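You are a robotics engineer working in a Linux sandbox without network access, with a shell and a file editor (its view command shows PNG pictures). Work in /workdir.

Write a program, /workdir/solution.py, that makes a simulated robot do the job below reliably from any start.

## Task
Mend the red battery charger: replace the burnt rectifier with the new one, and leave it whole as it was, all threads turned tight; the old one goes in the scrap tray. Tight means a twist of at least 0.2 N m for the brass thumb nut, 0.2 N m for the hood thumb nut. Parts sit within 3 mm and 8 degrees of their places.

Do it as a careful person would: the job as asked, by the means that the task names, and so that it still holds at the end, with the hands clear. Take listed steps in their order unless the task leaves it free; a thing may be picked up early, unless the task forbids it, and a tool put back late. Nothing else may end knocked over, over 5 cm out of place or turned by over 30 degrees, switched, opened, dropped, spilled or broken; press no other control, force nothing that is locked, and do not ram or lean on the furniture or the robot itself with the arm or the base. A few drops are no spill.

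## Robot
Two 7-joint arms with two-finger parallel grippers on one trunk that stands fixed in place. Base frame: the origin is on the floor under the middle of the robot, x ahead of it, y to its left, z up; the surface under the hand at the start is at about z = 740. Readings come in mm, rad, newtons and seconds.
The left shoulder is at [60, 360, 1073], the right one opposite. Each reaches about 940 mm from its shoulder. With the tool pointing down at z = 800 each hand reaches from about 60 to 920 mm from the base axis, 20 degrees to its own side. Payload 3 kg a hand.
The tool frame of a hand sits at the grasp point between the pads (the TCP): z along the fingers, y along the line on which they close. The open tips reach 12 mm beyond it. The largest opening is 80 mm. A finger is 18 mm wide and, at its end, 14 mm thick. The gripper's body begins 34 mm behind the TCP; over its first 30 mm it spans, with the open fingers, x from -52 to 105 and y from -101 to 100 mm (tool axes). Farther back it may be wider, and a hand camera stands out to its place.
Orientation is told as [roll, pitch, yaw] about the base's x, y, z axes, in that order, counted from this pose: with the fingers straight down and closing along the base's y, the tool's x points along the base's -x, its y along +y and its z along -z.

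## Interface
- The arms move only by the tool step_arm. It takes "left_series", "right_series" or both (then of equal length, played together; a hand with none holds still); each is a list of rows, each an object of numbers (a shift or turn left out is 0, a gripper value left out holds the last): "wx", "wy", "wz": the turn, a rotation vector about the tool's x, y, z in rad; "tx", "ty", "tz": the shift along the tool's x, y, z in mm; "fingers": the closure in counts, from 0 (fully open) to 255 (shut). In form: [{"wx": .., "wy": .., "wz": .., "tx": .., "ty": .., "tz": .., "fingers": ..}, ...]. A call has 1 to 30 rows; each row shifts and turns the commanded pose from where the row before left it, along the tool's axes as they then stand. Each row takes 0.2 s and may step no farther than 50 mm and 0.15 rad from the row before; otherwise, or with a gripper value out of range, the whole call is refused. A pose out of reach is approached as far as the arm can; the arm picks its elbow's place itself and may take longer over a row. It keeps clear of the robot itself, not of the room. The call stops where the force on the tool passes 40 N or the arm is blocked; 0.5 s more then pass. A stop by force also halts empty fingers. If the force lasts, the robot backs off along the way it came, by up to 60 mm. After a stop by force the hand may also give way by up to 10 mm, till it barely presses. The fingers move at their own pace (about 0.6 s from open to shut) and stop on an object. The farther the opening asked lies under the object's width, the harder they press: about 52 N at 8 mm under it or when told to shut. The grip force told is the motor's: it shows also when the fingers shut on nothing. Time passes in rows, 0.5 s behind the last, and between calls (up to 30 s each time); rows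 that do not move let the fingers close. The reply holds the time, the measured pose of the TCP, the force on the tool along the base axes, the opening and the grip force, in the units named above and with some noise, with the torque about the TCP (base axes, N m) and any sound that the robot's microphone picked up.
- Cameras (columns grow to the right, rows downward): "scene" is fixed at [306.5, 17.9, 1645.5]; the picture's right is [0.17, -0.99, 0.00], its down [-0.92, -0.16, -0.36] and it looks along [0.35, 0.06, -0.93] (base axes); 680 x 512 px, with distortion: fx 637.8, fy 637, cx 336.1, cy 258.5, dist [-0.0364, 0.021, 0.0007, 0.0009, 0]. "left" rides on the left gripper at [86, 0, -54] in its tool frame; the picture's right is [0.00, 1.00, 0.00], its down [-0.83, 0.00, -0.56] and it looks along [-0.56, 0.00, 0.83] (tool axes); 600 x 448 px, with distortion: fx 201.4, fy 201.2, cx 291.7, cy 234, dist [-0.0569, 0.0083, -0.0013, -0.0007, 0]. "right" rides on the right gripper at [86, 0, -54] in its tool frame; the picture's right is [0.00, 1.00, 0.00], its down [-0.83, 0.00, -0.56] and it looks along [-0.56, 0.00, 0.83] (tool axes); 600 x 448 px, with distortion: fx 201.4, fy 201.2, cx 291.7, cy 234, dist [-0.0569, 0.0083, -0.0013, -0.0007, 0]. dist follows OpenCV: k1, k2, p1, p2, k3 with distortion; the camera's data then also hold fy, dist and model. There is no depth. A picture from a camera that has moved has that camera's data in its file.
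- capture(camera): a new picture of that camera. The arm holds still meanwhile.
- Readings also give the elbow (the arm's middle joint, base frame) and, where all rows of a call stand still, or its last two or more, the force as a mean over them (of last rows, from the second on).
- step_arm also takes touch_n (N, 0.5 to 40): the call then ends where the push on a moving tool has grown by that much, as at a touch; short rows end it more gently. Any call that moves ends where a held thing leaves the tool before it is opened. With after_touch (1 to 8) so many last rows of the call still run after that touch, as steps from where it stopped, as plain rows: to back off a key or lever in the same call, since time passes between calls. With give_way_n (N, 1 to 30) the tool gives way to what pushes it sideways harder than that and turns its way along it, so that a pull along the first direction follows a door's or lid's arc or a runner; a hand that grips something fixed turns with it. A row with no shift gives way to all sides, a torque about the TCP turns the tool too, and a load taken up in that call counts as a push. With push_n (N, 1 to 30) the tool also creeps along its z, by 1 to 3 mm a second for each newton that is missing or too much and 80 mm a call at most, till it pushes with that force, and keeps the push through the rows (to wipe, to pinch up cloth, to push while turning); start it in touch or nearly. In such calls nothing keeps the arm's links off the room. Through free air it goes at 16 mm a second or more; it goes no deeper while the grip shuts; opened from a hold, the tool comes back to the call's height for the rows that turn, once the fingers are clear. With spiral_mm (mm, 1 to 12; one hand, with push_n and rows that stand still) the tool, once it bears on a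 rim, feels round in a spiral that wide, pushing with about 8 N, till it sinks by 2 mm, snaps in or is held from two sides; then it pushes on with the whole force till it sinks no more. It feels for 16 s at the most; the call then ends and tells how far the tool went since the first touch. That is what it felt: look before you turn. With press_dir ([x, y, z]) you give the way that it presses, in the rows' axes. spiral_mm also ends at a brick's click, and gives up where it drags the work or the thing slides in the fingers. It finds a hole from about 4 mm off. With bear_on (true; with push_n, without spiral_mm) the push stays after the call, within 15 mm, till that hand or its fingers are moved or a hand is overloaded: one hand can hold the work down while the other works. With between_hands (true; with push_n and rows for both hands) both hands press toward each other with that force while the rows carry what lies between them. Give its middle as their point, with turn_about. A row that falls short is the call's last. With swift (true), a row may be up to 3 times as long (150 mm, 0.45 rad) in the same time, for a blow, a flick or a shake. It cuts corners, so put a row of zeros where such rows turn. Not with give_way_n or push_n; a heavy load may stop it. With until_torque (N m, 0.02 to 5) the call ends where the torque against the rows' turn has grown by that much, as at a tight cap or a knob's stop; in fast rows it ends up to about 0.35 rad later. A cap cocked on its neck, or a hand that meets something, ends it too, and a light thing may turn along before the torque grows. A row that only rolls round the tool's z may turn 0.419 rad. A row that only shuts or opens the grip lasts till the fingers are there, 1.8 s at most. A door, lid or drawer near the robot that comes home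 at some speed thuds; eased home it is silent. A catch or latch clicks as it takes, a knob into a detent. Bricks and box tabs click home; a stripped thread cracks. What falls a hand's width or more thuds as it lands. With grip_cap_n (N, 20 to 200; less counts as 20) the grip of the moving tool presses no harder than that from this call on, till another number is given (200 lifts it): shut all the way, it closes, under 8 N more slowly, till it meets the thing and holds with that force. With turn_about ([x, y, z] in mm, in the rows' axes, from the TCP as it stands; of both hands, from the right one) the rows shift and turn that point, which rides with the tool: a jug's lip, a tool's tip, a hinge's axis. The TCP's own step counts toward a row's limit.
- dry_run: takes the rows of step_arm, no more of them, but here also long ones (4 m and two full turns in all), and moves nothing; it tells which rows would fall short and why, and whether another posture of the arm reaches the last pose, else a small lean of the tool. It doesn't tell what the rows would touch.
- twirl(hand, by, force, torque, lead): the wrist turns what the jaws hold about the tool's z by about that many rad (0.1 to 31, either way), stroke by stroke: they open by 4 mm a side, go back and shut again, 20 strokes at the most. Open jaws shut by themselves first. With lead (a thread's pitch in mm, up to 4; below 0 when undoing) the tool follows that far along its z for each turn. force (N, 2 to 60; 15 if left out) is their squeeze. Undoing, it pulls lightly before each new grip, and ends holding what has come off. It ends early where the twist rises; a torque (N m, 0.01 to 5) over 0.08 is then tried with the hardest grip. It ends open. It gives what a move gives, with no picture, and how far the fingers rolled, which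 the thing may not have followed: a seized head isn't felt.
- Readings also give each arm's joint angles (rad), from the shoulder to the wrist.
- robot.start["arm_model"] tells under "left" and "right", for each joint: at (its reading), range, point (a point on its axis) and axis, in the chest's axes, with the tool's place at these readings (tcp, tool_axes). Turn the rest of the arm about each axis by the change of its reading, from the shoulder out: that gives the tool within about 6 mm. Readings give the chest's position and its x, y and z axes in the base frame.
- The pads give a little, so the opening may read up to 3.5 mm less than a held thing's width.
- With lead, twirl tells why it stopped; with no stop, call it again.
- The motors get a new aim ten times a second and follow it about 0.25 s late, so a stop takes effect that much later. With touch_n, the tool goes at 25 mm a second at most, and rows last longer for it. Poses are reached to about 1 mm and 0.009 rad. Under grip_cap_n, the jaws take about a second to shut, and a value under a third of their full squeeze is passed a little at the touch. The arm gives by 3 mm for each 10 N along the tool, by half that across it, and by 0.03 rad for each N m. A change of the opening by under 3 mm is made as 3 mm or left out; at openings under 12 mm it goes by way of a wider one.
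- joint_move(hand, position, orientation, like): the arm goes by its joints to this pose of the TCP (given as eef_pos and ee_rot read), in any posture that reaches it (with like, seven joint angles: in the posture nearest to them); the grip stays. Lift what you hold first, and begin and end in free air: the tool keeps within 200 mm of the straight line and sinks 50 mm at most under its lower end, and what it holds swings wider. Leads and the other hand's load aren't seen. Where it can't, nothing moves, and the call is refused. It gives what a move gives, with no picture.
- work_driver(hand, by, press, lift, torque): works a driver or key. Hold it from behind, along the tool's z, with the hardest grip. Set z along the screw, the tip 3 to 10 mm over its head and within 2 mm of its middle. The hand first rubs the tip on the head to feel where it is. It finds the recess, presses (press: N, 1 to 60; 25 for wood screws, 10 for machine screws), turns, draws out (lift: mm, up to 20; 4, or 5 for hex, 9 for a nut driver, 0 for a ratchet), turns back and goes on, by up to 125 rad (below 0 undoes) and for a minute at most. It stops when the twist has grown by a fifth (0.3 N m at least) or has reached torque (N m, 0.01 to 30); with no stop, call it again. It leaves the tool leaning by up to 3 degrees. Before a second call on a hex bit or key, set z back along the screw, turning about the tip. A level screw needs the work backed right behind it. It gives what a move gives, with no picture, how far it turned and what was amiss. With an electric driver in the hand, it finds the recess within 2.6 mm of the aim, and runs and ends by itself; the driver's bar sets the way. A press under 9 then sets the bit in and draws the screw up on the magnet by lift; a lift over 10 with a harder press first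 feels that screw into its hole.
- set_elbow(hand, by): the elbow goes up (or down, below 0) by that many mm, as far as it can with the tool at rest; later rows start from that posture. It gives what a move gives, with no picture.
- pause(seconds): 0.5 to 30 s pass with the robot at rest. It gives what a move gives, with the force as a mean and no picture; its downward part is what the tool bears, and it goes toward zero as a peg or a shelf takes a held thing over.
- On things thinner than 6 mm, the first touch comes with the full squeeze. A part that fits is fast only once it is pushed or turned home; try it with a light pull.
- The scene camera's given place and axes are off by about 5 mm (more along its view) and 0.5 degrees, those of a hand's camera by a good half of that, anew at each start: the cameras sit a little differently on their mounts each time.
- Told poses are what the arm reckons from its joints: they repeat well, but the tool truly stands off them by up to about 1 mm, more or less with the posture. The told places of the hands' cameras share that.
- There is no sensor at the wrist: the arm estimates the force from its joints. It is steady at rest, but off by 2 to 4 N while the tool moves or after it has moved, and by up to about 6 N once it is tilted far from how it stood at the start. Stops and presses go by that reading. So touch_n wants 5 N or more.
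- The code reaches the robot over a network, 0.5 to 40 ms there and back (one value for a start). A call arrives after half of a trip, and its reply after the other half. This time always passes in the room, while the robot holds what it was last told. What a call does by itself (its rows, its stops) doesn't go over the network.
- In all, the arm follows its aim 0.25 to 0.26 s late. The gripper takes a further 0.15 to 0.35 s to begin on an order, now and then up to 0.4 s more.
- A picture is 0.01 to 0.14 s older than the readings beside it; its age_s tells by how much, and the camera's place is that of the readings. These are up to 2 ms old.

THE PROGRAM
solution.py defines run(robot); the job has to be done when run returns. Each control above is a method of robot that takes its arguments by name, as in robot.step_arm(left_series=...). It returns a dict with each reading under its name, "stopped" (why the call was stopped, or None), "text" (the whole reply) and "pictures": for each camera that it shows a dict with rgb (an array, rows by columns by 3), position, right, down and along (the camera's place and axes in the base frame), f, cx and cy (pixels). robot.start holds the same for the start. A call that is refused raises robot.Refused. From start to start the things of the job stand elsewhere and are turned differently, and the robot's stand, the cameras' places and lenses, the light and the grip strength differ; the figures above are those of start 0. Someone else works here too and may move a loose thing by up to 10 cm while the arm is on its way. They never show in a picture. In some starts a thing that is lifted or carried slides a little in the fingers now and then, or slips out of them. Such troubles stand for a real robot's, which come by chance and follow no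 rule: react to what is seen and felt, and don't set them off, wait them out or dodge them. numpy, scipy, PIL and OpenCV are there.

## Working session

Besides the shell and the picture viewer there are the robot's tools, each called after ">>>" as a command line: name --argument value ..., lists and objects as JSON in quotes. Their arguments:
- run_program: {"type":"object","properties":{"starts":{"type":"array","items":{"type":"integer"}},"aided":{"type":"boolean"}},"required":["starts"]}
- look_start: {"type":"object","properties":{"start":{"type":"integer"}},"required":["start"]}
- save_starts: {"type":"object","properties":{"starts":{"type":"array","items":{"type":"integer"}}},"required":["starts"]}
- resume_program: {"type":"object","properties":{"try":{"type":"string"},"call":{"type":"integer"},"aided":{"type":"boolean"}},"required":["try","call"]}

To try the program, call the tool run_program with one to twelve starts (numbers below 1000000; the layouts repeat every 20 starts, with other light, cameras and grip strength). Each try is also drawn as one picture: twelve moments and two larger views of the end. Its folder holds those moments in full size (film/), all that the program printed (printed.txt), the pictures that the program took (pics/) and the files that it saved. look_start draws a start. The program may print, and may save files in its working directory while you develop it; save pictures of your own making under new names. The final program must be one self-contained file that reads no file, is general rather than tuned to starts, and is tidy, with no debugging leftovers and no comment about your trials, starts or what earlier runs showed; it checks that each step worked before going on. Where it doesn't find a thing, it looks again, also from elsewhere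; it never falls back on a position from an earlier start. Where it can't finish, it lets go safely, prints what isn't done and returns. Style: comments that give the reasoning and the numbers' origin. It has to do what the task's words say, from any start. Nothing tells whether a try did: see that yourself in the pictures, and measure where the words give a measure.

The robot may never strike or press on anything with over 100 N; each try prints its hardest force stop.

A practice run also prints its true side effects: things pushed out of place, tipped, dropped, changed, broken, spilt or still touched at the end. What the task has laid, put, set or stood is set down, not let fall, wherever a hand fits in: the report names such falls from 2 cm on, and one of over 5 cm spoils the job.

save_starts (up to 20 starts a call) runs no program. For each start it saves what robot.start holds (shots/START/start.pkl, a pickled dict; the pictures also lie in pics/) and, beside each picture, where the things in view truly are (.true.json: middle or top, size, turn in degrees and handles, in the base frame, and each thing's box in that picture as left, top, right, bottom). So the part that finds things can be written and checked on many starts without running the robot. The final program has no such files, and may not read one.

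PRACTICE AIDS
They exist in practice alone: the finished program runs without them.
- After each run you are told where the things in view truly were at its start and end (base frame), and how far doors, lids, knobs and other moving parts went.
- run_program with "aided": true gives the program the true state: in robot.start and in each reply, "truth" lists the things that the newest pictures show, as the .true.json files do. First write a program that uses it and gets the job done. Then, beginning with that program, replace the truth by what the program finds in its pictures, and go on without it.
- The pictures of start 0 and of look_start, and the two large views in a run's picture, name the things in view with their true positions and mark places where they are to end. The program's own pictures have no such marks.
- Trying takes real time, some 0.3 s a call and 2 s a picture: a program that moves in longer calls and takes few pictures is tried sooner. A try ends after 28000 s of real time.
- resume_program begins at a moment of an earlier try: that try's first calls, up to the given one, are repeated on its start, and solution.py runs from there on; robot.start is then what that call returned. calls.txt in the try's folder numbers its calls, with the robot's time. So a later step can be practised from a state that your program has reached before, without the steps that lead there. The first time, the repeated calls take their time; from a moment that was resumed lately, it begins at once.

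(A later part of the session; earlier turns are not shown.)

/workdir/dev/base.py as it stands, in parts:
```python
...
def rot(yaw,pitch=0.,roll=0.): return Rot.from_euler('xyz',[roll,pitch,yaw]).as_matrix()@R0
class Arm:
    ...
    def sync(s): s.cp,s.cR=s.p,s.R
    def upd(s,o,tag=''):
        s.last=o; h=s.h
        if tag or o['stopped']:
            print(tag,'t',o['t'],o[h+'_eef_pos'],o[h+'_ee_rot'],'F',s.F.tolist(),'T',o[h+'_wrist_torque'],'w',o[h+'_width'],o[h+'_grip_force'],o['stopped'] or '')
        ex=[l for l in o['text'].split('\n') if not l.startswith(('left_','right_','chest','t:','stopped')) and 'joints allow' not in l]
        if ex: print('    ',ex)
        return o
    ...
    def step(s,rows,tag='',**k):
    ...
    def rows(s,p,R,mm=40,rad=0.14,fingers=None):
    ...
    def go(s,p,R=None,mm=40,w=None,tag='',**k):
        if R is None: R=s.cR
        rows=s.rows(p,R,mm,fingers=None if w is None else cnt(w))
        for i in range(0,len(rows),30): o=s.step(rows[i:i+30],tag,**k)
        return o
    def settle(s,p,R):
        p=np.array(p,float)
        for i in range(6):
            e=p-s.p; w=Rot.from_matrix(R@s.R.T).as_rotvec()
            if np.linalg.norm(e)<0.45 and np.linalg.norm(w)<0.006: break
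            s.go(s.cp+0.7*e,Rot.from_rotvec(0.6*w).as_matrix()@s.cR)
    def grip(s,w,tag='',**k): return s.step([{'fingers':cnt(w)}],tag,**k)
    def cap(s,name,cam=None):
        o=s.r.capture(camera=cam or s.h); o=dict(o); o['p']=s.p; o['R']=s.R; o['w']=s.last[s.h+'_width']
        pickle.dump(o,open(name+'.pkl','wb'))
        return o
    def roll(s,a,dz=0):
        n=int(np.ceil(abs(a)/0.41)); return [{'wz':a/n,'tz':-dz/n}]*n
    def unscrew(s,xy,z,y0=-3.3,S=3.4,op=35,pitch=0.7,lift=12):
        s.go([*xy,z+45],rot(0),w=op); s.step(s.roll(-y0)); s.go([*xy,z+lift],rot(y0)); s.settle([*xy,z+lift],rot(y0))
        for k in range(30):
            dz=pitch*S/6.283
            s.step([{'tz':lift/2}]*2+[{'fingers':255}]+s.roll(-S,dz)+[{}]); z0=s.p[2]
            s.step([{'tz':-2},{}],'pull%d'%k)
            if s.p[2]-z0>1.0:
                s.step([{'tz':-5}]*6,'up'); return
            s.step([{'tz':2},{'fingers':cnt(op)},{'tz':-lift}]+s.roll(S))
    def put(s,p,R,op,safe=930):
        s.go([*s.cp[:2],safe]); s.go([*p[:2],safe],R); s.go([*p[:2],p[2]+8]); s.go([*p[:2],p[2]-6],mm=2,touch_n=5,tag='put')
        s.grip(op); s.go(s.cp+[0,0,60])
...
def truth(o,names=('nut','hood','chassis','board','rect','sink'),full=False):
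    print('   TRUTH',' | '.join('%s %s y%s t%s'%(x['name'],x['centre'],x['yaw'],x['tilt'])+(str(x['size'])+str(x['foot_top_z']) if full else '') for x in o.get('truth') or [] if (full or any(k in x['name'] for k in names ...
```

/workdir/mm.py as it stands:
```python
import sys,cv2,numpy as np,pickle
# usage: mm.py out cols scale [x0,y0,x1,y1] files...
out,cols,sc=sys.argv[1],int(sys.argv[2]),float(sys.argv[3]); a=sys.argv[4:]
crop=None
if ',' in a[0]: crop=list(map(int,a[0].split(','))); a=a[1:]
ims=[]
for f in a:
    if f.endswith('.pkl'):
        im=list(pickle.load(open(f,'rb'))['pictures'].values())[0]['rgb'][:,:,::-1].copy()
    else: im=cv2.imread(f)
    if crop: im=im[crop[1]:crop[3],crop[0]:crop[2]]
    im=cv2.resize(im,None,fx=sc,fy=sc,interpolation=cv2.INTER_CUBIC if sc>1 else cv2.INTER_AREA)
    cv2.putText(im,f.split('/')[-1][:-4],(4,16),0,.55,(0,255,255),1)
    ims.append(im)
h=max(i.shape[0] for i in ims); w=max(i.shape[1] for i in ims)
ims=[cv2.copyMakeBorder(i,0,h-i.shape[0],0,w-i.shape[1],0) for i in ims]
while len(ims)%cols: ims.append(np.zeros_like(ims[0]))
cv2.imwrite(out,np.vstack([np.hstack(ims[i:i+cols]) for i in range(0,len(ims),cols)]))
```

View /workdir/tmp/a.png

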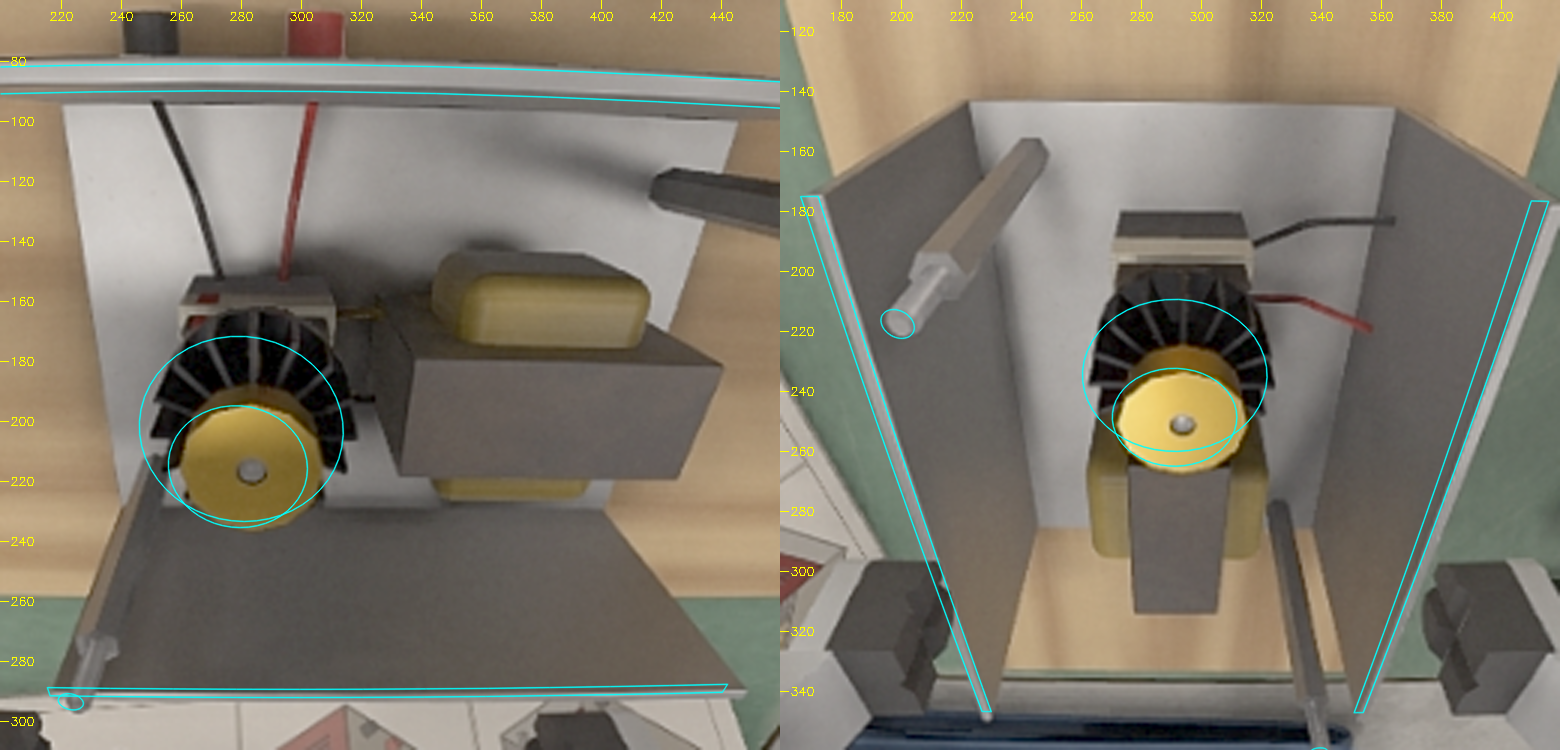

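```bash
cd /workdir; tail -8 runs/006_start0/calls.txt; python3 - <<'E'
s=open('dev/base.py').read()
s=s.replace("""            s.step([{'tz':lift/2}]*2+[{'fingers':255}]+s.roll(-S,dz)+[{}]); z0=s.p[2]""","""            s.step([{'tz':lift/2}]*2+[{'fingers':255}]+s.roll(-S)+[{'tz':-0.4}]); z0=s.p[2]""")
open('dev/base.py','w').write(s)
E
cat > dev/e6.py <<'E'
def run(robot):
    L=Arm(robot,'left')
    H=np.array([673,120.]); S=H+[0,-36]
    for v in (0.04,0.06,0.14,0.26):
        p=L.p; L.step([{'tz':-v}]*30); print('tz',v,v*30,L.p-p); L.sync()
    for v in (0.0004,0.0014,0.006):
        p=L.last['left_ee_rot'][2]; L.step([{'wz':-v}]*30); print('wz',v,v*30,L.last['left_ee_rot'][2]-p); L.sync()
    p=L.p; L.step([{'wz':0.4,'tz':-0.3}]*5+[{'wz':-0.4,'tz':-0.3}]*5); print('roll+tz',L.p-p); L.sync()
    L.go([*S,940],rot(0))
    L.unscrew(S,835); L.cap('b_held')
    L.put([*(H+[-190,30]+[0,0]),754],rot(0),45) if False else None
    L.put([*(H+[-260,150]),752],rot(0),45); truth(L.cap('b_put'))
    L.go([*L.cp[:2],930]); L.go([*S,930],rot(0)); L.go([*S,870],rot(1.5708),w=52); truth(L.cap('s_above'))
    L.settle([*S,870],rot(1.5708)); L.go([*S,822],mm=5,touch_n=6,tag='down'); L.cap('s_at')
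    L.grip(30,'sink'); L.go([*S,870],mm=5,tag='up'); truth(L.cap('s_held'))
    L.put([*(H+[-260,80]),761],rot(0),60); truth(L.cap('s_put'))
    L.go([*L.cp[:2],930]); L.go([*S,930],rot(0)); L.go([*(S+[30,0]),870],rot(0),w=40); truth(L.cap('r_above0'))
    L.go([*S,870],rot(1.5708)); L.cap('r_above1')
    L.settle([*S,870],rot(1.5708)); L.go([*S,798],mm=5,touch_n=6,tag='down90'); L.cap('r_at90'); L.go([*S,870],mm=10)
    L.go([*S,870],rot(0));L.settle([*S,870],rot(0)); L.go([*S,798],mm=5,touch_n=6,tag='down0'); L.cap('r_at0'); L.go([*S,870],mm=10)
    L.go([*S,870],rot(-1.5708));L.settle([*S,870],rot(-1.5708)); L.go([*S,798],mm=5,touch_n=6,tag='down-90'); L.cap('r_at-90'); L.go([*S,870],mm=10)
    truth(L.cap('end'))
E
cat dev/base.py dev/e6.py > solution.py
```

```text
127 257.2 s capture
128 260.2 s step_arm
129 260.2 s capture
130 263.2 s step_arm
131 266.1 s step_arm
132 266.1 s capture
133 269.8 s step_arm
134 269.9 s capture
```

>>> resume_program --try "runs/006_start0" --call 133 --aided true

```text
start 0: the program ran to its end; ended at 498 s after 114 calls; force stops 1, the hardest at 245 N; side effects: none; picture: runs/007_start0/film.png
truly, at the start (base frame, mm): new rectifier middle [723.0, -65.0, 762.0], turned -90.0 degrees; charger hood middle [673.0, 120.0, 816.0], turned -90.0 degrees; hood thumb nut middle [631.0, 190.0, 846.0], turned -90.0 degrees; hood thumb nut middle [715.0, 50.0, 846.0], turned -90.0 degrees; scrap top [621.0, -65.0, 753.0], turned -90.0 degrees; lead plate pack middle [638.0, -208.0, 803.0], turned -90.0 degrees; lead plate pack middle [638.0, -270.0, 803.0], turned -90.0 degrees; lead plate pack middle [638.0, -332.0, 803.0], turned -90.0 degrees; lead plate pack middle [758.0, -208.0, 803.0], turned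 -90.0 degrees; lead plate pack middle [758.0, -270.0, 803.0], turned -90.0 degrees; lead plate pack middle [758.0, -332.0, 803.0], turned -90.0 degrees; plate stand middle [698.0, -270.0, 751.0], turned -90.0 degrees; scrap tray middle [621.0, -65.0, 759.0], turned -90.0 degrees; charger chassis middle [667.0, 120.0, 801.0], turned -90.0 degrees; folded blue t-shirt middle [742.0, 528.0, 769.0], turned -89.0 degrees; folded blue t-shirt middle [749.0, 531.0, 749.0], turned -91.0 degrees
truly, at the end (base frame, mm): new rectifier middle [723.0, -65.0, 762.0], turned -90.0 degrees; heat sink middle [674.0, 85.0, 810.0], turned -89.0 degrees; charger hood middle [444.0, 38.0, 797.0], turned -90.0 degrees; hood thumb nut middle [480.0, 268.0, 747.0], turned 81.0 degrees; hood thumb nut middle [483.0, 209.0, 747.0], turned 81.0 degrees; burnt rectifier middle [673.0, 85.0, 790.0], turned -90.0 degrees; scrap top [621.0, -65.0, 753.0], turned -90.0 degrees; charger chassis middle [667.0, 120.0, 801.0], turned -90.0 degrees; repair board middle [673.0, 100.0, 750.0], turned -90.0 degrees; scrap tray middle [621.0, -65.0, 759.0], turned -90.0 degrees; charger leaflet middle [928.0, 84.0, 873.0], turned -83.0 degrees; lead plate pack middle [638.0, -208.0, 803.0], turned -90.0 degrees; lead plate pack middle [638.0, -270.0, 803.0], turned -90.0 degrees; lead plate pack middle [758.0, -208.0, 803.0], turned -90.0 degrees; lead plate pack middle [638.0, -332.0, 803.0], turned -90.0 degrees; lead plate pack middle [758.0, -270.0, 803.0], turned -90.0 degrees
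, 810.0] y-89.0 t0 | charger hood [444.0, 38.0, 797.0] y-90.0 t0 | hood thumb nut [480.0, 268.0, 747.0] y81.0 t0 | hood thumb nut [483.0, 209.0, 747.0] y81.0 t0 | burnt rectifier [673.0, 85.0, 790.0] y-90.0 t0 | charger chassis [667.0, 121.0, 801.0] y-90.0 t0 | repair board [673.0, 100.0, 750.0] y-90.0 t0
     ['stops so far: 1, the hardest at 245 N']
     ['stops so far: 1, the hardest at 245 N']
down90 t 474.7 [673.0, 84.0, 832.3] [-0.004, -0.002, 1.567] F [0.8, -0.9, -0.6] T [-0.14, 0.1, 0.08] w 39.6 0.2 stopped in row 10 (left hand): the force on the tool changed by as much as was asked; the commanded pose now lies on the row's line, as far along as the tool got
     ['stops so far: 1, the hardest at 245 N']
     ['stops so far: 1, the hardest at 245 N']
     ['stops so far: 1, the hardest at 245 N']
     ['stops so far: 1, the hardest at 245 N']
     ['stops so far: 1, the hardest at 245 N']
     ['stops so far: 1, the hardest at 245 N']
     ['stops so far: 1, the hardest at 245 N']
     ['stops so far: 1, the hardest at 245 N']
down0 t 485.2 [674.0, 84.2, 832.1] [-0.002, 0.002, 0.005] F [0.1, -0.2, 0.2] T [0.0, 0.03, -0.07] w 39.6 0.1 stopped in row 10 (left hand): the force on the tool changed by as much as was asked; the commanded pose now lies on the row's line, as far along as the tool got
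     ['stops so far: 1, the hardest at 245 N']
     ['stops so far: 1, the hardest at 245 N']
     ['stops so far: 1, the hardest at 245 N']
     ['stops so far: 1, the hardest at 245 N']
     ['stops so far: 1, the hardest at 245 N']
     ['stops so far: 1, the hardest at 245 N']
     ['stops so far: 1, the hardest at 245 N']
     ['stops so far: 1, the hardest at 245 N']
     ['stops so far: 1, the hardest at 245 N']
down-90 t 496.9 [673.3, 83.3, 832.1] [0.0, -0.002, -1.571] F [-1.8, -0.6, 1.1] T [-0.06, -0.24, 0.05] w 39.6 0.3 stopped in row 10 (left hand): the force on the tool changed by as much as was asked; the commanded pose now lies on the row's line, as far along as the tool got
     ['stops so far: 1, the hardest at 245 N']
     ['stops so far: 1, the hardest at 245 N']
   TRUTH new rectifier [723.0, -65.0, 762.0] y-90.0 t0 | heat sink [674.0, 85.0, 810.0] y-89.0 t0 | charger hood [444.0, 38.0, 797.0] y-90.0 t0 | hood thumb nut [480.0, 268.0, 747.0] y81.0 t0 | hood thumb nut [483.0, 209.0, 747.0] y81.0 t0 | burnt rectifier [673.0, 85.0, 790.0] y-90.0 t0 | charger chassis [667.0, 120.0, 801.0] y-90.0 t0 | repair board [673.0, 100.0, 750.0] y-90.0 t0
```

```bash
cd /workdir; d=$(ls -d runs/* | tail -1); echo $d; cat $d/printed.txt | grep -v TRUTH | cut -c1-170 | head -48; cd $d; python3 ../../mm.py ../../tmp/a.png 3 1.6 130,100,470,400 s_above.pkl s_held.pkl r_above0.pkl r_at90.pkl r_at0.pkl r_at-90.pkl
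```

```text
runs/007_start0
tz 0.04 1.2 [-0.1  1.   1. ]
tz 0.06 1.7999999999999998 [-0.7 -0.2  2.4]
tz 0.14 4.2 [0.1 0.4 2.9]
tz 0.26 7.800000000000001 [ 0.4 -0.3  9.3]
wz 0.0004 0.012 0.019
wz 0.0014 0.042 0.033
wz 0.006 0.18 0.183
roll+tz [-0.1  0.   2.7]
pull0 t 335.0 [673.2, 84.3, 836.2] [-0.002, -0.002, 0.096] F [-0.3, -1.2, -4.2] T [-0.17, -0.2, 0.14] w 24.4 52.5 
pull1 t 343.2 [672.7, 84.4, 836.7] [0.0, 0.0, 0.107] F [-3.4, -1.7, -3.2] T [0.02, -0.09, 0.01] w 23.3 51.7 
pull2 t 351.6 [673.4, 84.3, 836.9] [0.0, 0.002, 0.103] F [0.2, -1.0, -3.7] T [-0.03, -0.16, 0.04] w 24.9 51.6 
pull3 t 360.1 [672.8, 84.5, 837.5] [-0.001, 0.003, 0.103] F [0.2, -0.7, -3.9] T [-0.06, -0.13, 0.0] w 24.6 52.1 
pull4 t 368.2 [673.3, 84.4, 838.3] [-0.002, 0.002, 0.105] F [0.5, -1.6, -2.7] T [-0.06, 0.0, 0.0] w 23.3 51.9 
pull5 t 376.2 [673.0, 84.4, 838.2] [0.0, 0.005, 0.101] F [0.6, 1.0, -4.2] T [-0.36, 0.03, 0.06] w 24.6 52.2 
pull6 t 384.2 [673.1, 84.7, 839.1] [0.0, 0.002, 0.103] F [0.0, -0.4, -3.1] T [-0.1, -0.05, 0.02] w 24.6 51.8 
pull7 t 392.3 [673.3, 84.5, 839.5] [0.002, 0.0, 0.101] F [0.3, -1.0, -0.9] T [0.02, -0.07, 0.03] w 23.3 51.7 
pull8 t 400.5 [673.9, 84.7, 840.0] [0.002, -0.002, 0.103] F [3.3, -2.2, -1.9] T [-0.04, -0.06, 0.02] w 24.6 51.3 
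pull9 t 408.7 [673.4, 84.5, 839.8] [-0.002, 0.002, 0.101] F [0.9, -0.2, -5.8] T [-0.16, -0.04, -0.01] w 24.9 52.4 
pull10 t 416.7 [673.0, 84.6, 840.4] [-0.002, 0.004, 0.098] F [1.2, -1.4, -4.3] T [0.01, 0.09, 0.11] w 23.3 52.6 
pull11 t 424.7 [673.6, 84.8, 842.6] [0.002, 0.002, 0.1] F [-0.7, -0.4, -0.2] T [-0.04, -0.03, -0.07] w 24.6 52.0 
up t 426.4 [673.4, 84.4, 872.3] [0.002, 0.002, 0.1] F [-0.1, 0.4, -1.1] T [-0.12, -0.03, 0.03] w 24.6 52.4 
put t 432.8 [411.7, 270.5, 755.8] [0.0, 0.005, -0.003] F [-0.9, -0.8, 0.6] T [-0.03, -0.01, 0.07] w 24.6 52.0 stopped in row 5 (left hand): the force on the tool changed 
down t 448.5 [673.0, 84.7, 822.4] [0.009, -0.002, 1.574] F [-0.4, -0.2, 0.3] T [-0.04, -0.02, 0.11] w 51.7 0.1 
sink t 449.7 [673.0, 84.6, 822.5] [0.009, -0.002, 1.574] F [-0.34, 0.05, 0.34] T [-0.06, 0.0, 0.1] w 40.9 52.2 
up t 452.2 [673.4, 84.1, 869.8] [0.009, -0.002, 1.574] F [-0.7, -0.1, -0.3] T [-0.09, -0.01, -0.07] w 40.9 51.9 
 t 453.3 [673.0, 84.3, 929.8] [0.007, 0.0, 1.574] F [-0.4, -0.5, 0.6] T [0.0, 0.04, 0.09] w 29.7 0.0 stopped in row 2 (left hand): the held thing left the tool; the comma
 t 458.1 [415.1, 199.4, 785.8] [-0.005, -0.002, -0.004] F [-0.1, 0.1, 0.6] T [-0.11, -0.04, -0.03] w 29.7 0.1 stopped in row 5 (left hand): the force on the tool passed i
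     ['stops so far: 1, the hardest at 245 N']
put t 459.1 [415.4, 199.1, 785.7] [-0.005, -0.002, -0.004] F [-0.5, 0.5, 1.4] T [-0.19, -0.08, 0.02] w 29.7 0.1 stopped in row 2 (left hand): the force on the tool change
     ['stops so far: 1, the hardest at 245 N']
     ['stops so far: 1, the hardest at 245 N']
     ['stops so far: 1, the hardest at 245 N']
     ['stops so far: 1, the hardest at 245 N']
     ['stops so far: 1, the hardest at 245 N']
     ['stops so far: 1, the hardest at 245 N']
     ['stops so far: 1, the hardest at 245 N']
     ['stops so far: 1, the hardest at 245 N']
down90 t 474.7 [673.0, 84.0, 832.3] [-0.004, -0.002, 1.567] F [0.8, -0.9, -0.6] T [-0.14, 0.1, 0.08] w 39.6 0.2 stopped in row 10 (left hand): the force on the tool chang
     ['stops so far: 1, the hardest at 245 N']
     ['stops so far: 1, the hardest at 245 N']
     ['stops so far: 1, the hardest at 245 N']
     ['stops so far: 1, the hardest at 245 N']
     ['stops so far: 1, the hardest at 245 N']
     ['stops so far: 1, the hardest at 245 N']
     ['stops so far: 1, the hardest at 245 N']
     ['stops so far: 1, the hardest at 245 N']
down0 t 485.2 [674.0, 84.2, 832.1] [-0.002, 0.002, 0.005] F [0.1, -0.2, 0.2] T [0.0, 0.03, -0.07] w 39.6 0.1 stopped in row 10 (left hand): the force on the tool changed 
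     ['stops so far: 1, the hardest at 245 N']
```

View /workdir/tmp/a.png

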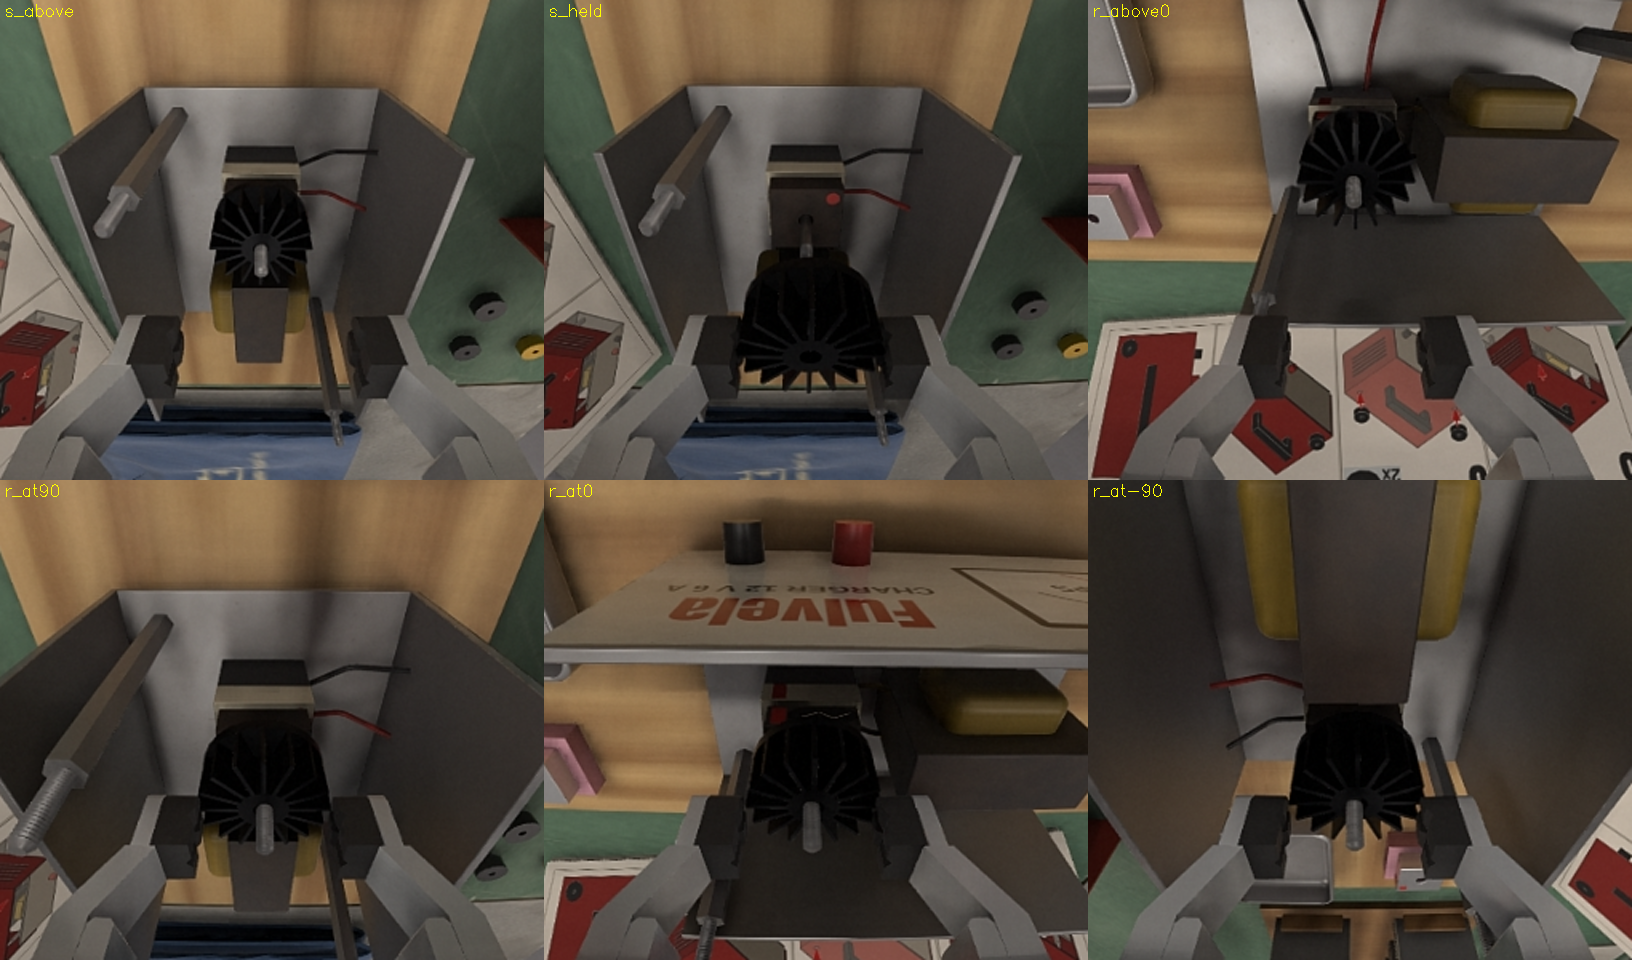

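```bash
cd /workdir; awk '$2>440 && $2<456' runs/007_start0/calls.txt; sed -i "s/'chest','t:','stopped'/'chest','t:','stopped','stops so'/" dev/base.py; sed -i "s/o\['stopped'\] or '')/(o['stopped'] or '')[:90])/" dev/base.py
cat > dev/e7.py <<'E'
def run(robot):
    L=Arm(robot,'left')
    H=np.array([673,120.]); S=H+[0,-36]
    for i in range(3):
        L.go([*S,870],rot(1.5708),w=52)
        L.settle([*S,870],rot(1.5708)); L.go([*S,822],mm=5,touch_n=6,tag='down')
        L.grip(0,'sink'); o=L.go([*S,865],mm=5,tag='up')
        if o['stopped']: continue
        o=L.go([*(H+[-130,0]),865],mm=20,tag='carry')
        if not o['stopped']: break
    L.put([*(H+[-330,150]),761],rot(0),60,safe=865); truth(L.cap('s_put'))
    L.go([*L.cp[:2],930]); L.go([*S,930],rot(0)); L.go([*(S+[30,0]),870],rot(0),w=40); truth(L.cap('r_above0'))
    L.go([*S,870],rot(1.5708)); L.cap('r_above1')
    L.settle([*S,870],rot(1.5708)); L.go([*S,798],mm=5,touch_n=6,tag='down90'); L.cap('r_at90'); L.go([*S,870],mm=10)
    L.go([*S,870],rot(0));L.settle([*S,870],rot(0)); L.go([*S,798],mm=5,touch_n=6,tag='down0'); L.cap('r_at0'); L.go([*S,870],mm=10)
    L.go([*S,870],rot(-1.5708));L.settle([*S,870],rot(-1.5708)); L.go([*S,798],mm=5,touch_n=6,tag='down-90'); L.cap('r_at-90'); L.go([*S,870],mm=10)
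    truth(L.cap('end'))
E
cat dev/base.py dev/e7.py > solution.py
```

```text
198 441.4 s step_arm
199 441.5 s capture
200 442.2 s step_arm
201 443.0 s step_arm
202 443.7 s step_arm
203 444.5 s step_arm
204 445.2 s step_arm
205 445.9 s step_arm
206 448.5 s step_arm
207 448.5 s capture
208 449.7 s step_arm
209 452.2 s step_arm
210 452.2 s capture
211 453.3 s step_arm
```

>>> resume_program --try "runs/007_start0" --call 198 --aided true

```text
start 0: the program ran to its end; ended at 507 s after 47 calls; force stops 0; side effects: none; picture: runs/008_start0/film.png
truly, at the start (base frame, mm): new rectifier middle [723.0, -65.0, 762.0], turned -90.0 degrees; charger hood middle [673.0, 120.0, 816.0], turned -90.0 degrees; hood thumb nut middle [631.0, 190.0, 846.0], turned -90.0 degrees; hood thumb nut middle [715.0, 50.0, 846.0], turned -90.0 degrees; scrap top [621.0, -65.0, 753.0], turned -90.0 degrees; lead plate pack middle [638.0, -208.0, 803.0], turned -90.0 degrees; lead plate pack middle [638.0, -270.0, 803.0], turned -90.0 degrees; lead plate pack middle [638.0, -332.0, 803.0], turned -90.0 degrees; lead plate pack middle [758.0, -208.0, 803.0], turned -90.0 degrees; lead plate pack middle [758.0, -270.0, 803.0], turned -90.0 degrees; lead plate pack middle [758.0, -332.0, 803.0], turned -90.0 degrees; plate stand middle [698.0, -270.0, 751.0], turned -90.0 degrees; scrap tray middle [621.0, -65.0, 759.0], turned -90.0 degrees; charger chassis middle [667.0, 120.0, 801.0], turned -90.0 degrees; folded blue t-shirt middle [742.0, 528.0, 769.0], turned -89.0 degrees; folded blue t-shirt middle [749.0, 531.0, 749.0], turned -91.0 degrees
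truly, at the end (base frame, mm): new rectifier middle [723.0, -65.0, 762.0], turned -90.0 degrees; heat sink middle [342.0, 268.0, 749.0], turned -180.0 degrees; charger hood middle [443.0, 39.0, 797.0], turned -90.0 degrees; hood thumb nut middle [480.0, 268.0, 747.0], turned 81.0 degrees; hood thumb nut middle [483.0, 209.0, 747.0], turned 81.0 degrees; burnt rectifier middle [673.0, 85.0, 790.0], turned -90.0 degrees; scrap top [621.0, -65.0, 753.0], turned -90.0 degrees; charger chassis middle [667.0, 120.0, 801.0], turned -90.0 degrees; repair board middle [673.0, 100.0, 750.0], turned -90.0 degrees; scrap tray middle [621.0, -65.0, 759.0], turned -90.0 degrees; charger leaflet middle [928.0, 84.0, 873.0], turned -83.0 degrees; lead plate pack middle [638.0, -208.0, 803.0], turned -90.0 degrees; lead plate pack middle [638.0, -270.0, 803.0], turned -90.0 degrees; lead plate pack middle [758.0, -208.0, 803.0], turned -90.0 degrees; lead plate pack middle [638.0, -332.0, 803.0], turned -90.0 degrees; lead plate pack middle [758.0, -270.0, 803.0], turned -90.0 degrees
.2, 84.2, 822.0] [-0.005, -0.002, 1.569] F [-0.9, -0.1, -1.1] T [-0.11, 0.0, 0.09] w 51.7 0.0 
sink t 452.1 [673.0, 84.1, 822.0] [-0.005, -0.002, 1.569] F [-0.8, 0.0, -1.03] T [-0.11, 0.01, 0.09] w 40.9 51.9 
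up t 454.5 [672.7, 84.4, 864.7] [-0.005, -0.002, 1.569] F [-0.9, -1.0, 0.0] T [0.01, -0.05, -0.08] w 40.9 52.0 
carry t 456.5 [542.3, 119.6, 865.1] [-0.002, 0.0, 1.569] F [-0.7, -1.4, 0.1] T [0.05, 0.01, -0.04] w 40.9 51.9 
put t 464.6 [341.4, 268.7, 761.2] [0.004, 0.005, 0.007] F [-0.4, 0.4, 1.9] T [-0.19, 0.0, 0.02] w 40.9 52.4 stopped in row 6 (left hand): the force on the tool changed by as much as was asked; the c
   TRUTH new rectifier [723.0, -65.0, 762.0] y-90.0 t0 | heat sink [342.0, 268.0, 749.0] y-180.0 t0 | charger hood [443.0, 39.0, 797.0] y-90.0 t0 | brass thumb nut [412.0, 270.0, 747.0] y53.0 t0 | hood thumb nut [480.0, 268.0, 747.0] y81.0 t0 | hood thumb nut [483.0, 209.0, 747.0] y81.0 t0 | burnt rectifier [673.0, 85.0, 790.0] y-90.0 t0 | charger chassis [667.0, 121.0, 801.0] y-90.0 t0
   TRUTH new rectifier [723.0, -65.0, 762.0] y-90.0 t0 | heat sink [342.0, 268.0, 749.0] y-180.0 t0 | charger hood [443.0, 39.0, 797.0] y-90.0 t0 | brass thumb nut [412.0, 270.0, 747.0] y53.0 t0 | hood thumb nut [480.0, 268.0, 747.0] y81.0 t0 | hood thumb nut [483.0, 209.0, 747.0] y81.0 t0 | burnt rectifier [673.0, 85.0, 790.0] y-90.0 t0 | charger chassis [667.0, 121.0, 801.0] y-90.0 t0 | repair board [673.0, 100.0, 750.0] y-90.0 t0
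down90 t 483.8 [672.8, 83.5, 802.4] [-0.002, 0.0, 1.569] F [-0.4, 0.0, 0.4] T [-0.16, -0.03, 0.05] w 39.8 0.0 stopped in row 15 (left hand): the force on the tool changed by as much as was asked; the 
down0 t 496.0 [672.7, 83.9, 824.3] [0.002, 0.003, 0.0] F [-2.3, -0.3, 1.2] T [-0.05, -0.19, 0.14] w 40.0 0.0 stopped in row 12 (left hand): the force on the tool changed by as much as was asked; the 
down-90 t 505.3 [673.5, 83.1, 802.1] [-0.002, 0.0, -1.571] F [-0.7, -0.8, 1.3] T [0.04, -0.09, 0.06] w 39.8 0.1 stopped in row 15 (left hand): the force on the tool changed by as much as was asked; the 
   TRUTH new rectifier [723.0, -65.0, 762.0] y-90.0 t0 | heat sink [342.0, 268.0, 749.0] y-180.0 t0 | charger hood [443.0, 39.0, 797.0] y-90.0 t0 | brass thumb nut [412.0, 270.0, 747.0] y53.0 t0 | hood thumb nut [480.0, 268.0, 747.0] y81.0 t0 | hood thumb nut [483.0, 209.0, 747.0] y81.0 t0 | burnt rectifier [673.0, 85.0, 790.0] y-90.0 t0 | charger chassis [667.0, 120.0, 801.0] y-90.0 t0 | repair board [673.0, 100.0, 750.0] y-90.0 t0
```

```bash
cd /workdir; d=$(ls -d runs/* | tail -1); echo $d; cat $d/printed.txt | grep -v TRUTH | cut -c1-200 | head -48; cd $d; python3 ../../mm.py ../../tmp/a.png 3 1.6 130,100,470,400 s_put.pkl r_above1.pkl r_above0.pkl r_at90.pkl r_at0.pkl r_at-90.pkl; tail -3 calls.txt
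```

```text
runs/008_start0
down t 450.5 [673.2, 84.2, 822.0] [-0.005, -0.002, 1.569] F [-0.9, -0.1, -1.1] T [-0.11, 0.0, 0.09] w 51.7 0.0 
sink t 452.1 [673.0, 84.1, 822.0] [-0.005, -0.002, 1.569] F [-0.8, 0.0, -1.03] T [-0.11, 0.01, 0.09] w 40.9 51.9 
up t 454.5 [672.7, 84.4, 864.7] [-0.005, -0.002, 1.569] F [-0.9, -1.0, 0.0] T [0.01, -0.05, -0.08] w 40.9 52.0 
carry t 456.5 [542.3, 119.6, 865.1] [-0.002, 0.0, 1.569] F [-0.7, -1.4, 0.1] T [0.05, 0.01, -0.04] w 40.9 51.9 
put t 464.6 [341.4, 268.7, 761.2] [0.004, 0.005, 0.007] F [-0.4, 0.4, 1.9] T [-0.19, 0.0, 0.02] w 40.9 52.4 stopped in row 6 (left hand): the force on the tool changed by as much as was asked; the c
down90 t 483.8 [672.8, 83.5, 802.4] [-0.002, 0.0, 1.569] F [-0.4, 0.0, 0.4] T [-0.16, -0.03, 0.05] w 39.8 0.0 stopped in row 15 (left hand): the force on the tool changed by as much as was asked; the 
down0 t 496.0 [672.7, 83.9, 824.3] [0.002, 0.003, 0.0] F [-2.3, -0.3, 1.2] T [-0.05, -0.19, 0.14] w 40.0 0.0 stopped in row 12 (left hand): the force on the tool changed by as much as was asked; the 
down-90 t 505.3 [673.5, 83.1, 802.1] [-0.002, 0.0, -1.571] F [-0.7, -0.8, 1.3] T [0.04, -0.09, 0.06] w 39.8 0.1 stopped in row 15 (left hand): the force on the tool changed by as much as was asked; th
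243 505.4 s capture
244 507.3 s step_arm
245 507.4 s capture
```

View /workdir/tmp/a.png

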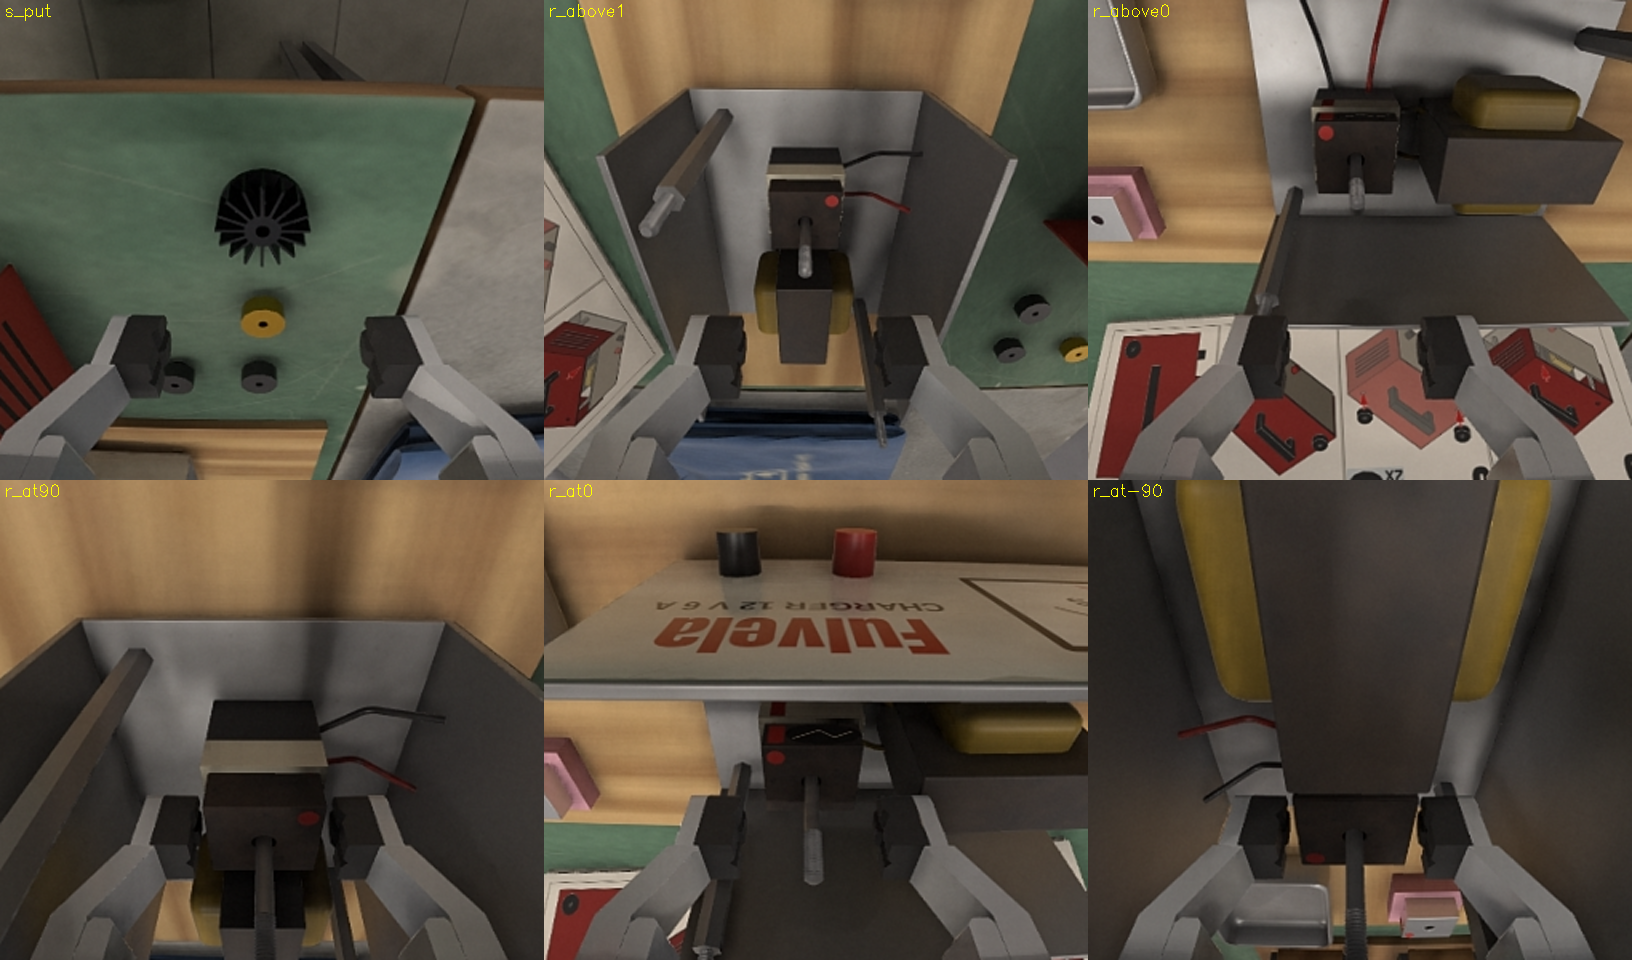

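```bash
cd /workdir; cat > dev/e8.py <<'E'
def run(robot):
    L=Arm(robot,'left')
    H=np.array([673,120.]); S=H+[0,-35.5]; Y=rot(-1.5708)
    L.settle([*S,870],Y); L.go([*S,804],mm=5,touch_n=6,tag='down'); L.settle([*S,804],Y)
    L.grip(0,'grip'); L.step([{}]*3,'rest')
    for i in range(14):
        o=L.step([{'tz':-0.5}]*2+[{}]*2,'pull')
        if i%4==3: truth(L.cap('pull%d'%i),('rect','chassis'))
    L.go([*S,865],mm=5,tag='up'); truth(L.cap('r_held'),('rect','chassis'))
    L.go([*(S+[30,0]),865]); L.cap('sock_a')
    L.go([*(H+[-52,-185]),865],mm=20); L.go([*(H+[-52,-185]),865],rot(0)); L.go([*(H+[-52,-185]),865],rot(1.2),tag='turn')
    L.go([*(H+[-52,-185]),790],mm=5,touch_n=6,tag='tray1'); L.go([*(H+[-52,-185]),760],mm=2,touch_n=5,tag='tray2')
    L.grip(42); L.go(L.cp+[0,0,60],mm=10); truth(L.cap('tray'),('rect','tray'),True)
    L.go([*L.cp[:2],900]); L.go([*S,900],rot(1.5708),tag='yaw90'); L.go([*(S+[0,30]),865],tag='x'); L.cap('sock_b')
    L.go([*S,900]); N=H+[50,-185]
    print(robot.dry_run(left_series=L.rows([*N,777],rot(1.5708)))['text'])
    L.go([*N,900],tag='N'); L.go([*N,830],mm=10,touch_n=6,tag='N'); L.settle([*N,830],rot(1.5708)); L.cap('new_above'); print(L.last['left_joint angles'])
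    L.go([*N,777],mm=5,touch_n=6,tag='Nd'); L.settle([*N,777],rot(1.5708)); L.cap('new_at')
    L.grip(0,'grip'); L.step([{}]*3,'rest')
    for i in range(12):
        o=L.step([{'tz':-0.5}]*2+[{}]*2,'pull')
    L.go([*N,865],mm=10,tag='up'); truth(L.cap('new_held'),('rect','board'))
E
cat dev/base.py dev/e8.py > solution.py
```

```text
(no output)
```

>>> resume_program --try "runs/008_start0" --call 244 --aided true

```text
start 0: the program ran to its end; ended at 597 s after 72 calls; force stops 0; side effects: ch rectifier is still touched; picture: runs/009_start0/film.png
truly, at the start (base frame, mm): new rectifier middle [723.0, -65.0, 762.0], turned -90.0 degrees; charger hood middle [673.0, 120.0, 816.0], turned -90.0 degrees; hood thumb nut middle [631.0, 190.0, 846.0], turned -90.0 degrees; hood thumb nut middle [715.0, 50.0, 846.0], turned -90.0 degrees; scrap top [621.0, -65.0, 753.0], turned -90.0 degrees; lead plate pack middle [638.0, -208.0, 803.0], turned -90.0 degrees; lead plate pack middle [638.0, -270.0, 803.0], turned -90.0 degrees; lead plate pack middle [638.0, -332.0, 803.0], turned -90.0 degrees; lead plate pack middle [758.0, -208.0, 803.0], turned -90.0 degrees; lead plate pack middle [758.0, -270.0, 803.0], turned -90.0 degrees; lead plate pack middle [758.0, -332.0, 803.0], turned -90.0 degrees; plate stand middle [698.0, -270.0, 751.0], turned -90.0 degrees; scrap tray middle [621.0, -65.0, 759.0], turned -90.0 degrees; charger chassis middle [667.0, 120.0, 801.0], turned -90.0 degrees; folded blue t-shirt middle [742.0, 528.0, 769.0], turned -89.0 degrees; folded blue t-shirt middle [749.0, 531.0, 749.0], turned -91.0 degrees
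truly, at the end (base frame, mm): new rectifier middle [722.0, -66.0, 849.0], turned -90.0 degrees; charger hood middle [443.0, 39.0, 797.0], turned -90.0 degrees; brass thumb nut middle [412.0, 270.0, 747.0], turned 53.0 degrees; hood thumb nut middle [480.0, 268.0, 747.0], turned 81.0 degrees; hood thumb nut middle [483.0, 209.0, 747.0], turned 81.0 degrees; burnt rectifier middle [621.0, -65.0, 763.0], turned 69.0 degrees; scrap top [621.0, -65.0, 753.0], turned -90.0 degrees; scrap tray middle [621.0, -65.0, 759.0], turned -90.0 degrees; lead plate pack middle [758.0, -208.0, 803.0], turned -90.0 degrees; lead plate pack middle [638.0, -208.0, 803.0], turned -90.0 degrees; repair board middle [673.0, 100.0, 750.0], turned -90.0 degrees; charger chassis middle [668.0, 120.0, 801.0], turned -91.0 degrees; lead plate pack middle [758.0, -270.0, 803.0], turned -90.0 degrees; lead plate pack middle [638.0, -270.0, 803.0], turned -90.0 degrees; plate stand middle [698.0, -270.0, 751.0], turned -90.0 degrees; charger leaflet middle [928.0, 84.0, 873.0], turned -83.0 degrees
ery row is in reach
N t 559.9 [714.2, -38.9, 900.0] [0.003, 0.0, 1.564] F [0.1, -0.4, 0.5] T [-0.11, 0.07, -0.11] w 42.5 0.0 
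     ['left hand out of reach, approached as far as the arm can: row 4 (row 4: the arm would meet the other arm; short by 28.0 mm and 0.0 rad)']
N t 563.9 [713.7, -39.0, 829.8] [0.003, -0.002, 1.564] F [0.2, -0.3, 0.3] T [-0.17, -0.08, 0.14] w 42.5 0.1 
[0.663, 1.127, -0.182, 0.916, 0.188, 1.114, 2.073]
Nd t 571.9 [715.5, -42.5, 784.5] [0.002, 0.002, 1.571] F [-0.4, -0.4, 1.0] T [-0.01, 0.04, -0.02] w 42.5 0.0 stopped in row 13 (left hand): the force on the tool changed by as much as was asked; the 
grip t 578.0 [723.3, -65.7, 777.4] [0.003, 0.0, 1.571] F [-0.8, -0.67, 0.63] T [-0.03, -0.05, 0.0] w 31.5 52.0 
rest t 579.1 [723.3, -65.7, 777.4] [0.003, 0.0, 1.571] F [-0.75, -0.7, 0.64] T [-0.03, -0.06, 0.01] w 31.5 52.0 
pull t 580.5 [723.4, -65.7, 778.3] [0.003, 0.0, 1.571] F [-0.74, -0.78, 0.34] T [-0.07, -0.05, -0.01] w 31.5 52.0 
pull t 581.8 [723.3, -65.5, 779.1] [0.003, 0.0, 1.571] F [-0.95, -0.69, -0.08] T [-0.03, -0.06, 0.0] w 31.5 51.2 
pull t 583.1 [723.3, -65.6, 780.0] [0.003, 0.0, 1.571] F [-0.84, -0.71, -0.74] T [-0.05, -0.06, -0.03] w 31.5 51.9 
pull t 584.5 [723.3, -65.7, 780.8] [0.003, 0.0, 1.571] F [-0.46, -0.59, -0.53] T [-0.06, 0.01, -0.06] w 31.5 51.8 
pull t 585.8 [723.2, -65.5, 781.7] [0.003, 0.0, 1.571] F [-0.53, -0.43, -0.49] T [-0.07, -0.02, -0.08] w 31.5 52.2 
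pull t 587.2 [723.3, -65.3, 782.9] [0.003, 0.0, 1.571] F [-0.52, -0.51, -0.42] T [-0.06, -0.07, -0.13] w 31.5 51.9 
pull t 588.5 [723.3, -65.5, 783.6] [0.003, 0.0, 1.571] F [-0.48, -0.45, -0.15] T [-0.02, -0.06, -0.15] w 31.5 51.5 
pull t 589.8 [723.2, -65.4, 784.6] [0.003, 0.0, 1.571] F [-0.53, -0.25, -0.3] T [-0.02, -0.01, -0.16] w 31.5 51.8 
pull t 591.2 [723.3, -65.4, 785.3] [0.003, 0.0, 1.571] F [-0.42, -0.15, -0.21] T [-0.11, 0.0, -0.15] w 31.5 52.2 
pull t 592.5 [723.3, -65.1, 787.3] [0.003, 0.0, 1.571] F [-0.86, -0.2, -0.41] T [-0.11, -0.07, -0.05] w 31.5 51.4 
pull t 593.9 [723.3, -65.4, 788.3] [0.003, 0.0, 1.571] F [-0.74, -0.32, -0.1] T [-0.02, -0.01, -0.05] w 31.5 51.9 
pull t 595.2 [723.5, -65.2, 789.1] [0.003, 0.0, 1.571] F [-0.51, -0.28, -0.01] T [-0.02, -0.04, -0.05] w 31.5 52.0 
up t 597.3 [721.8, -65.9, 864.2] [0.005, 0.0, 1.571] F [-1.3, 0.0, -0.5] T [-0.08, -0.04, -0.03] w 31.5 51.9 
   TRUTH new rectifier [722.0, -66.0, 849.0] y-90.0 t0 | burnt rectifier [621.0, -65.0, 763.0] y69.0 t0 | repair board [673.0, 100.0, 750.0] y-90.0 t0
```

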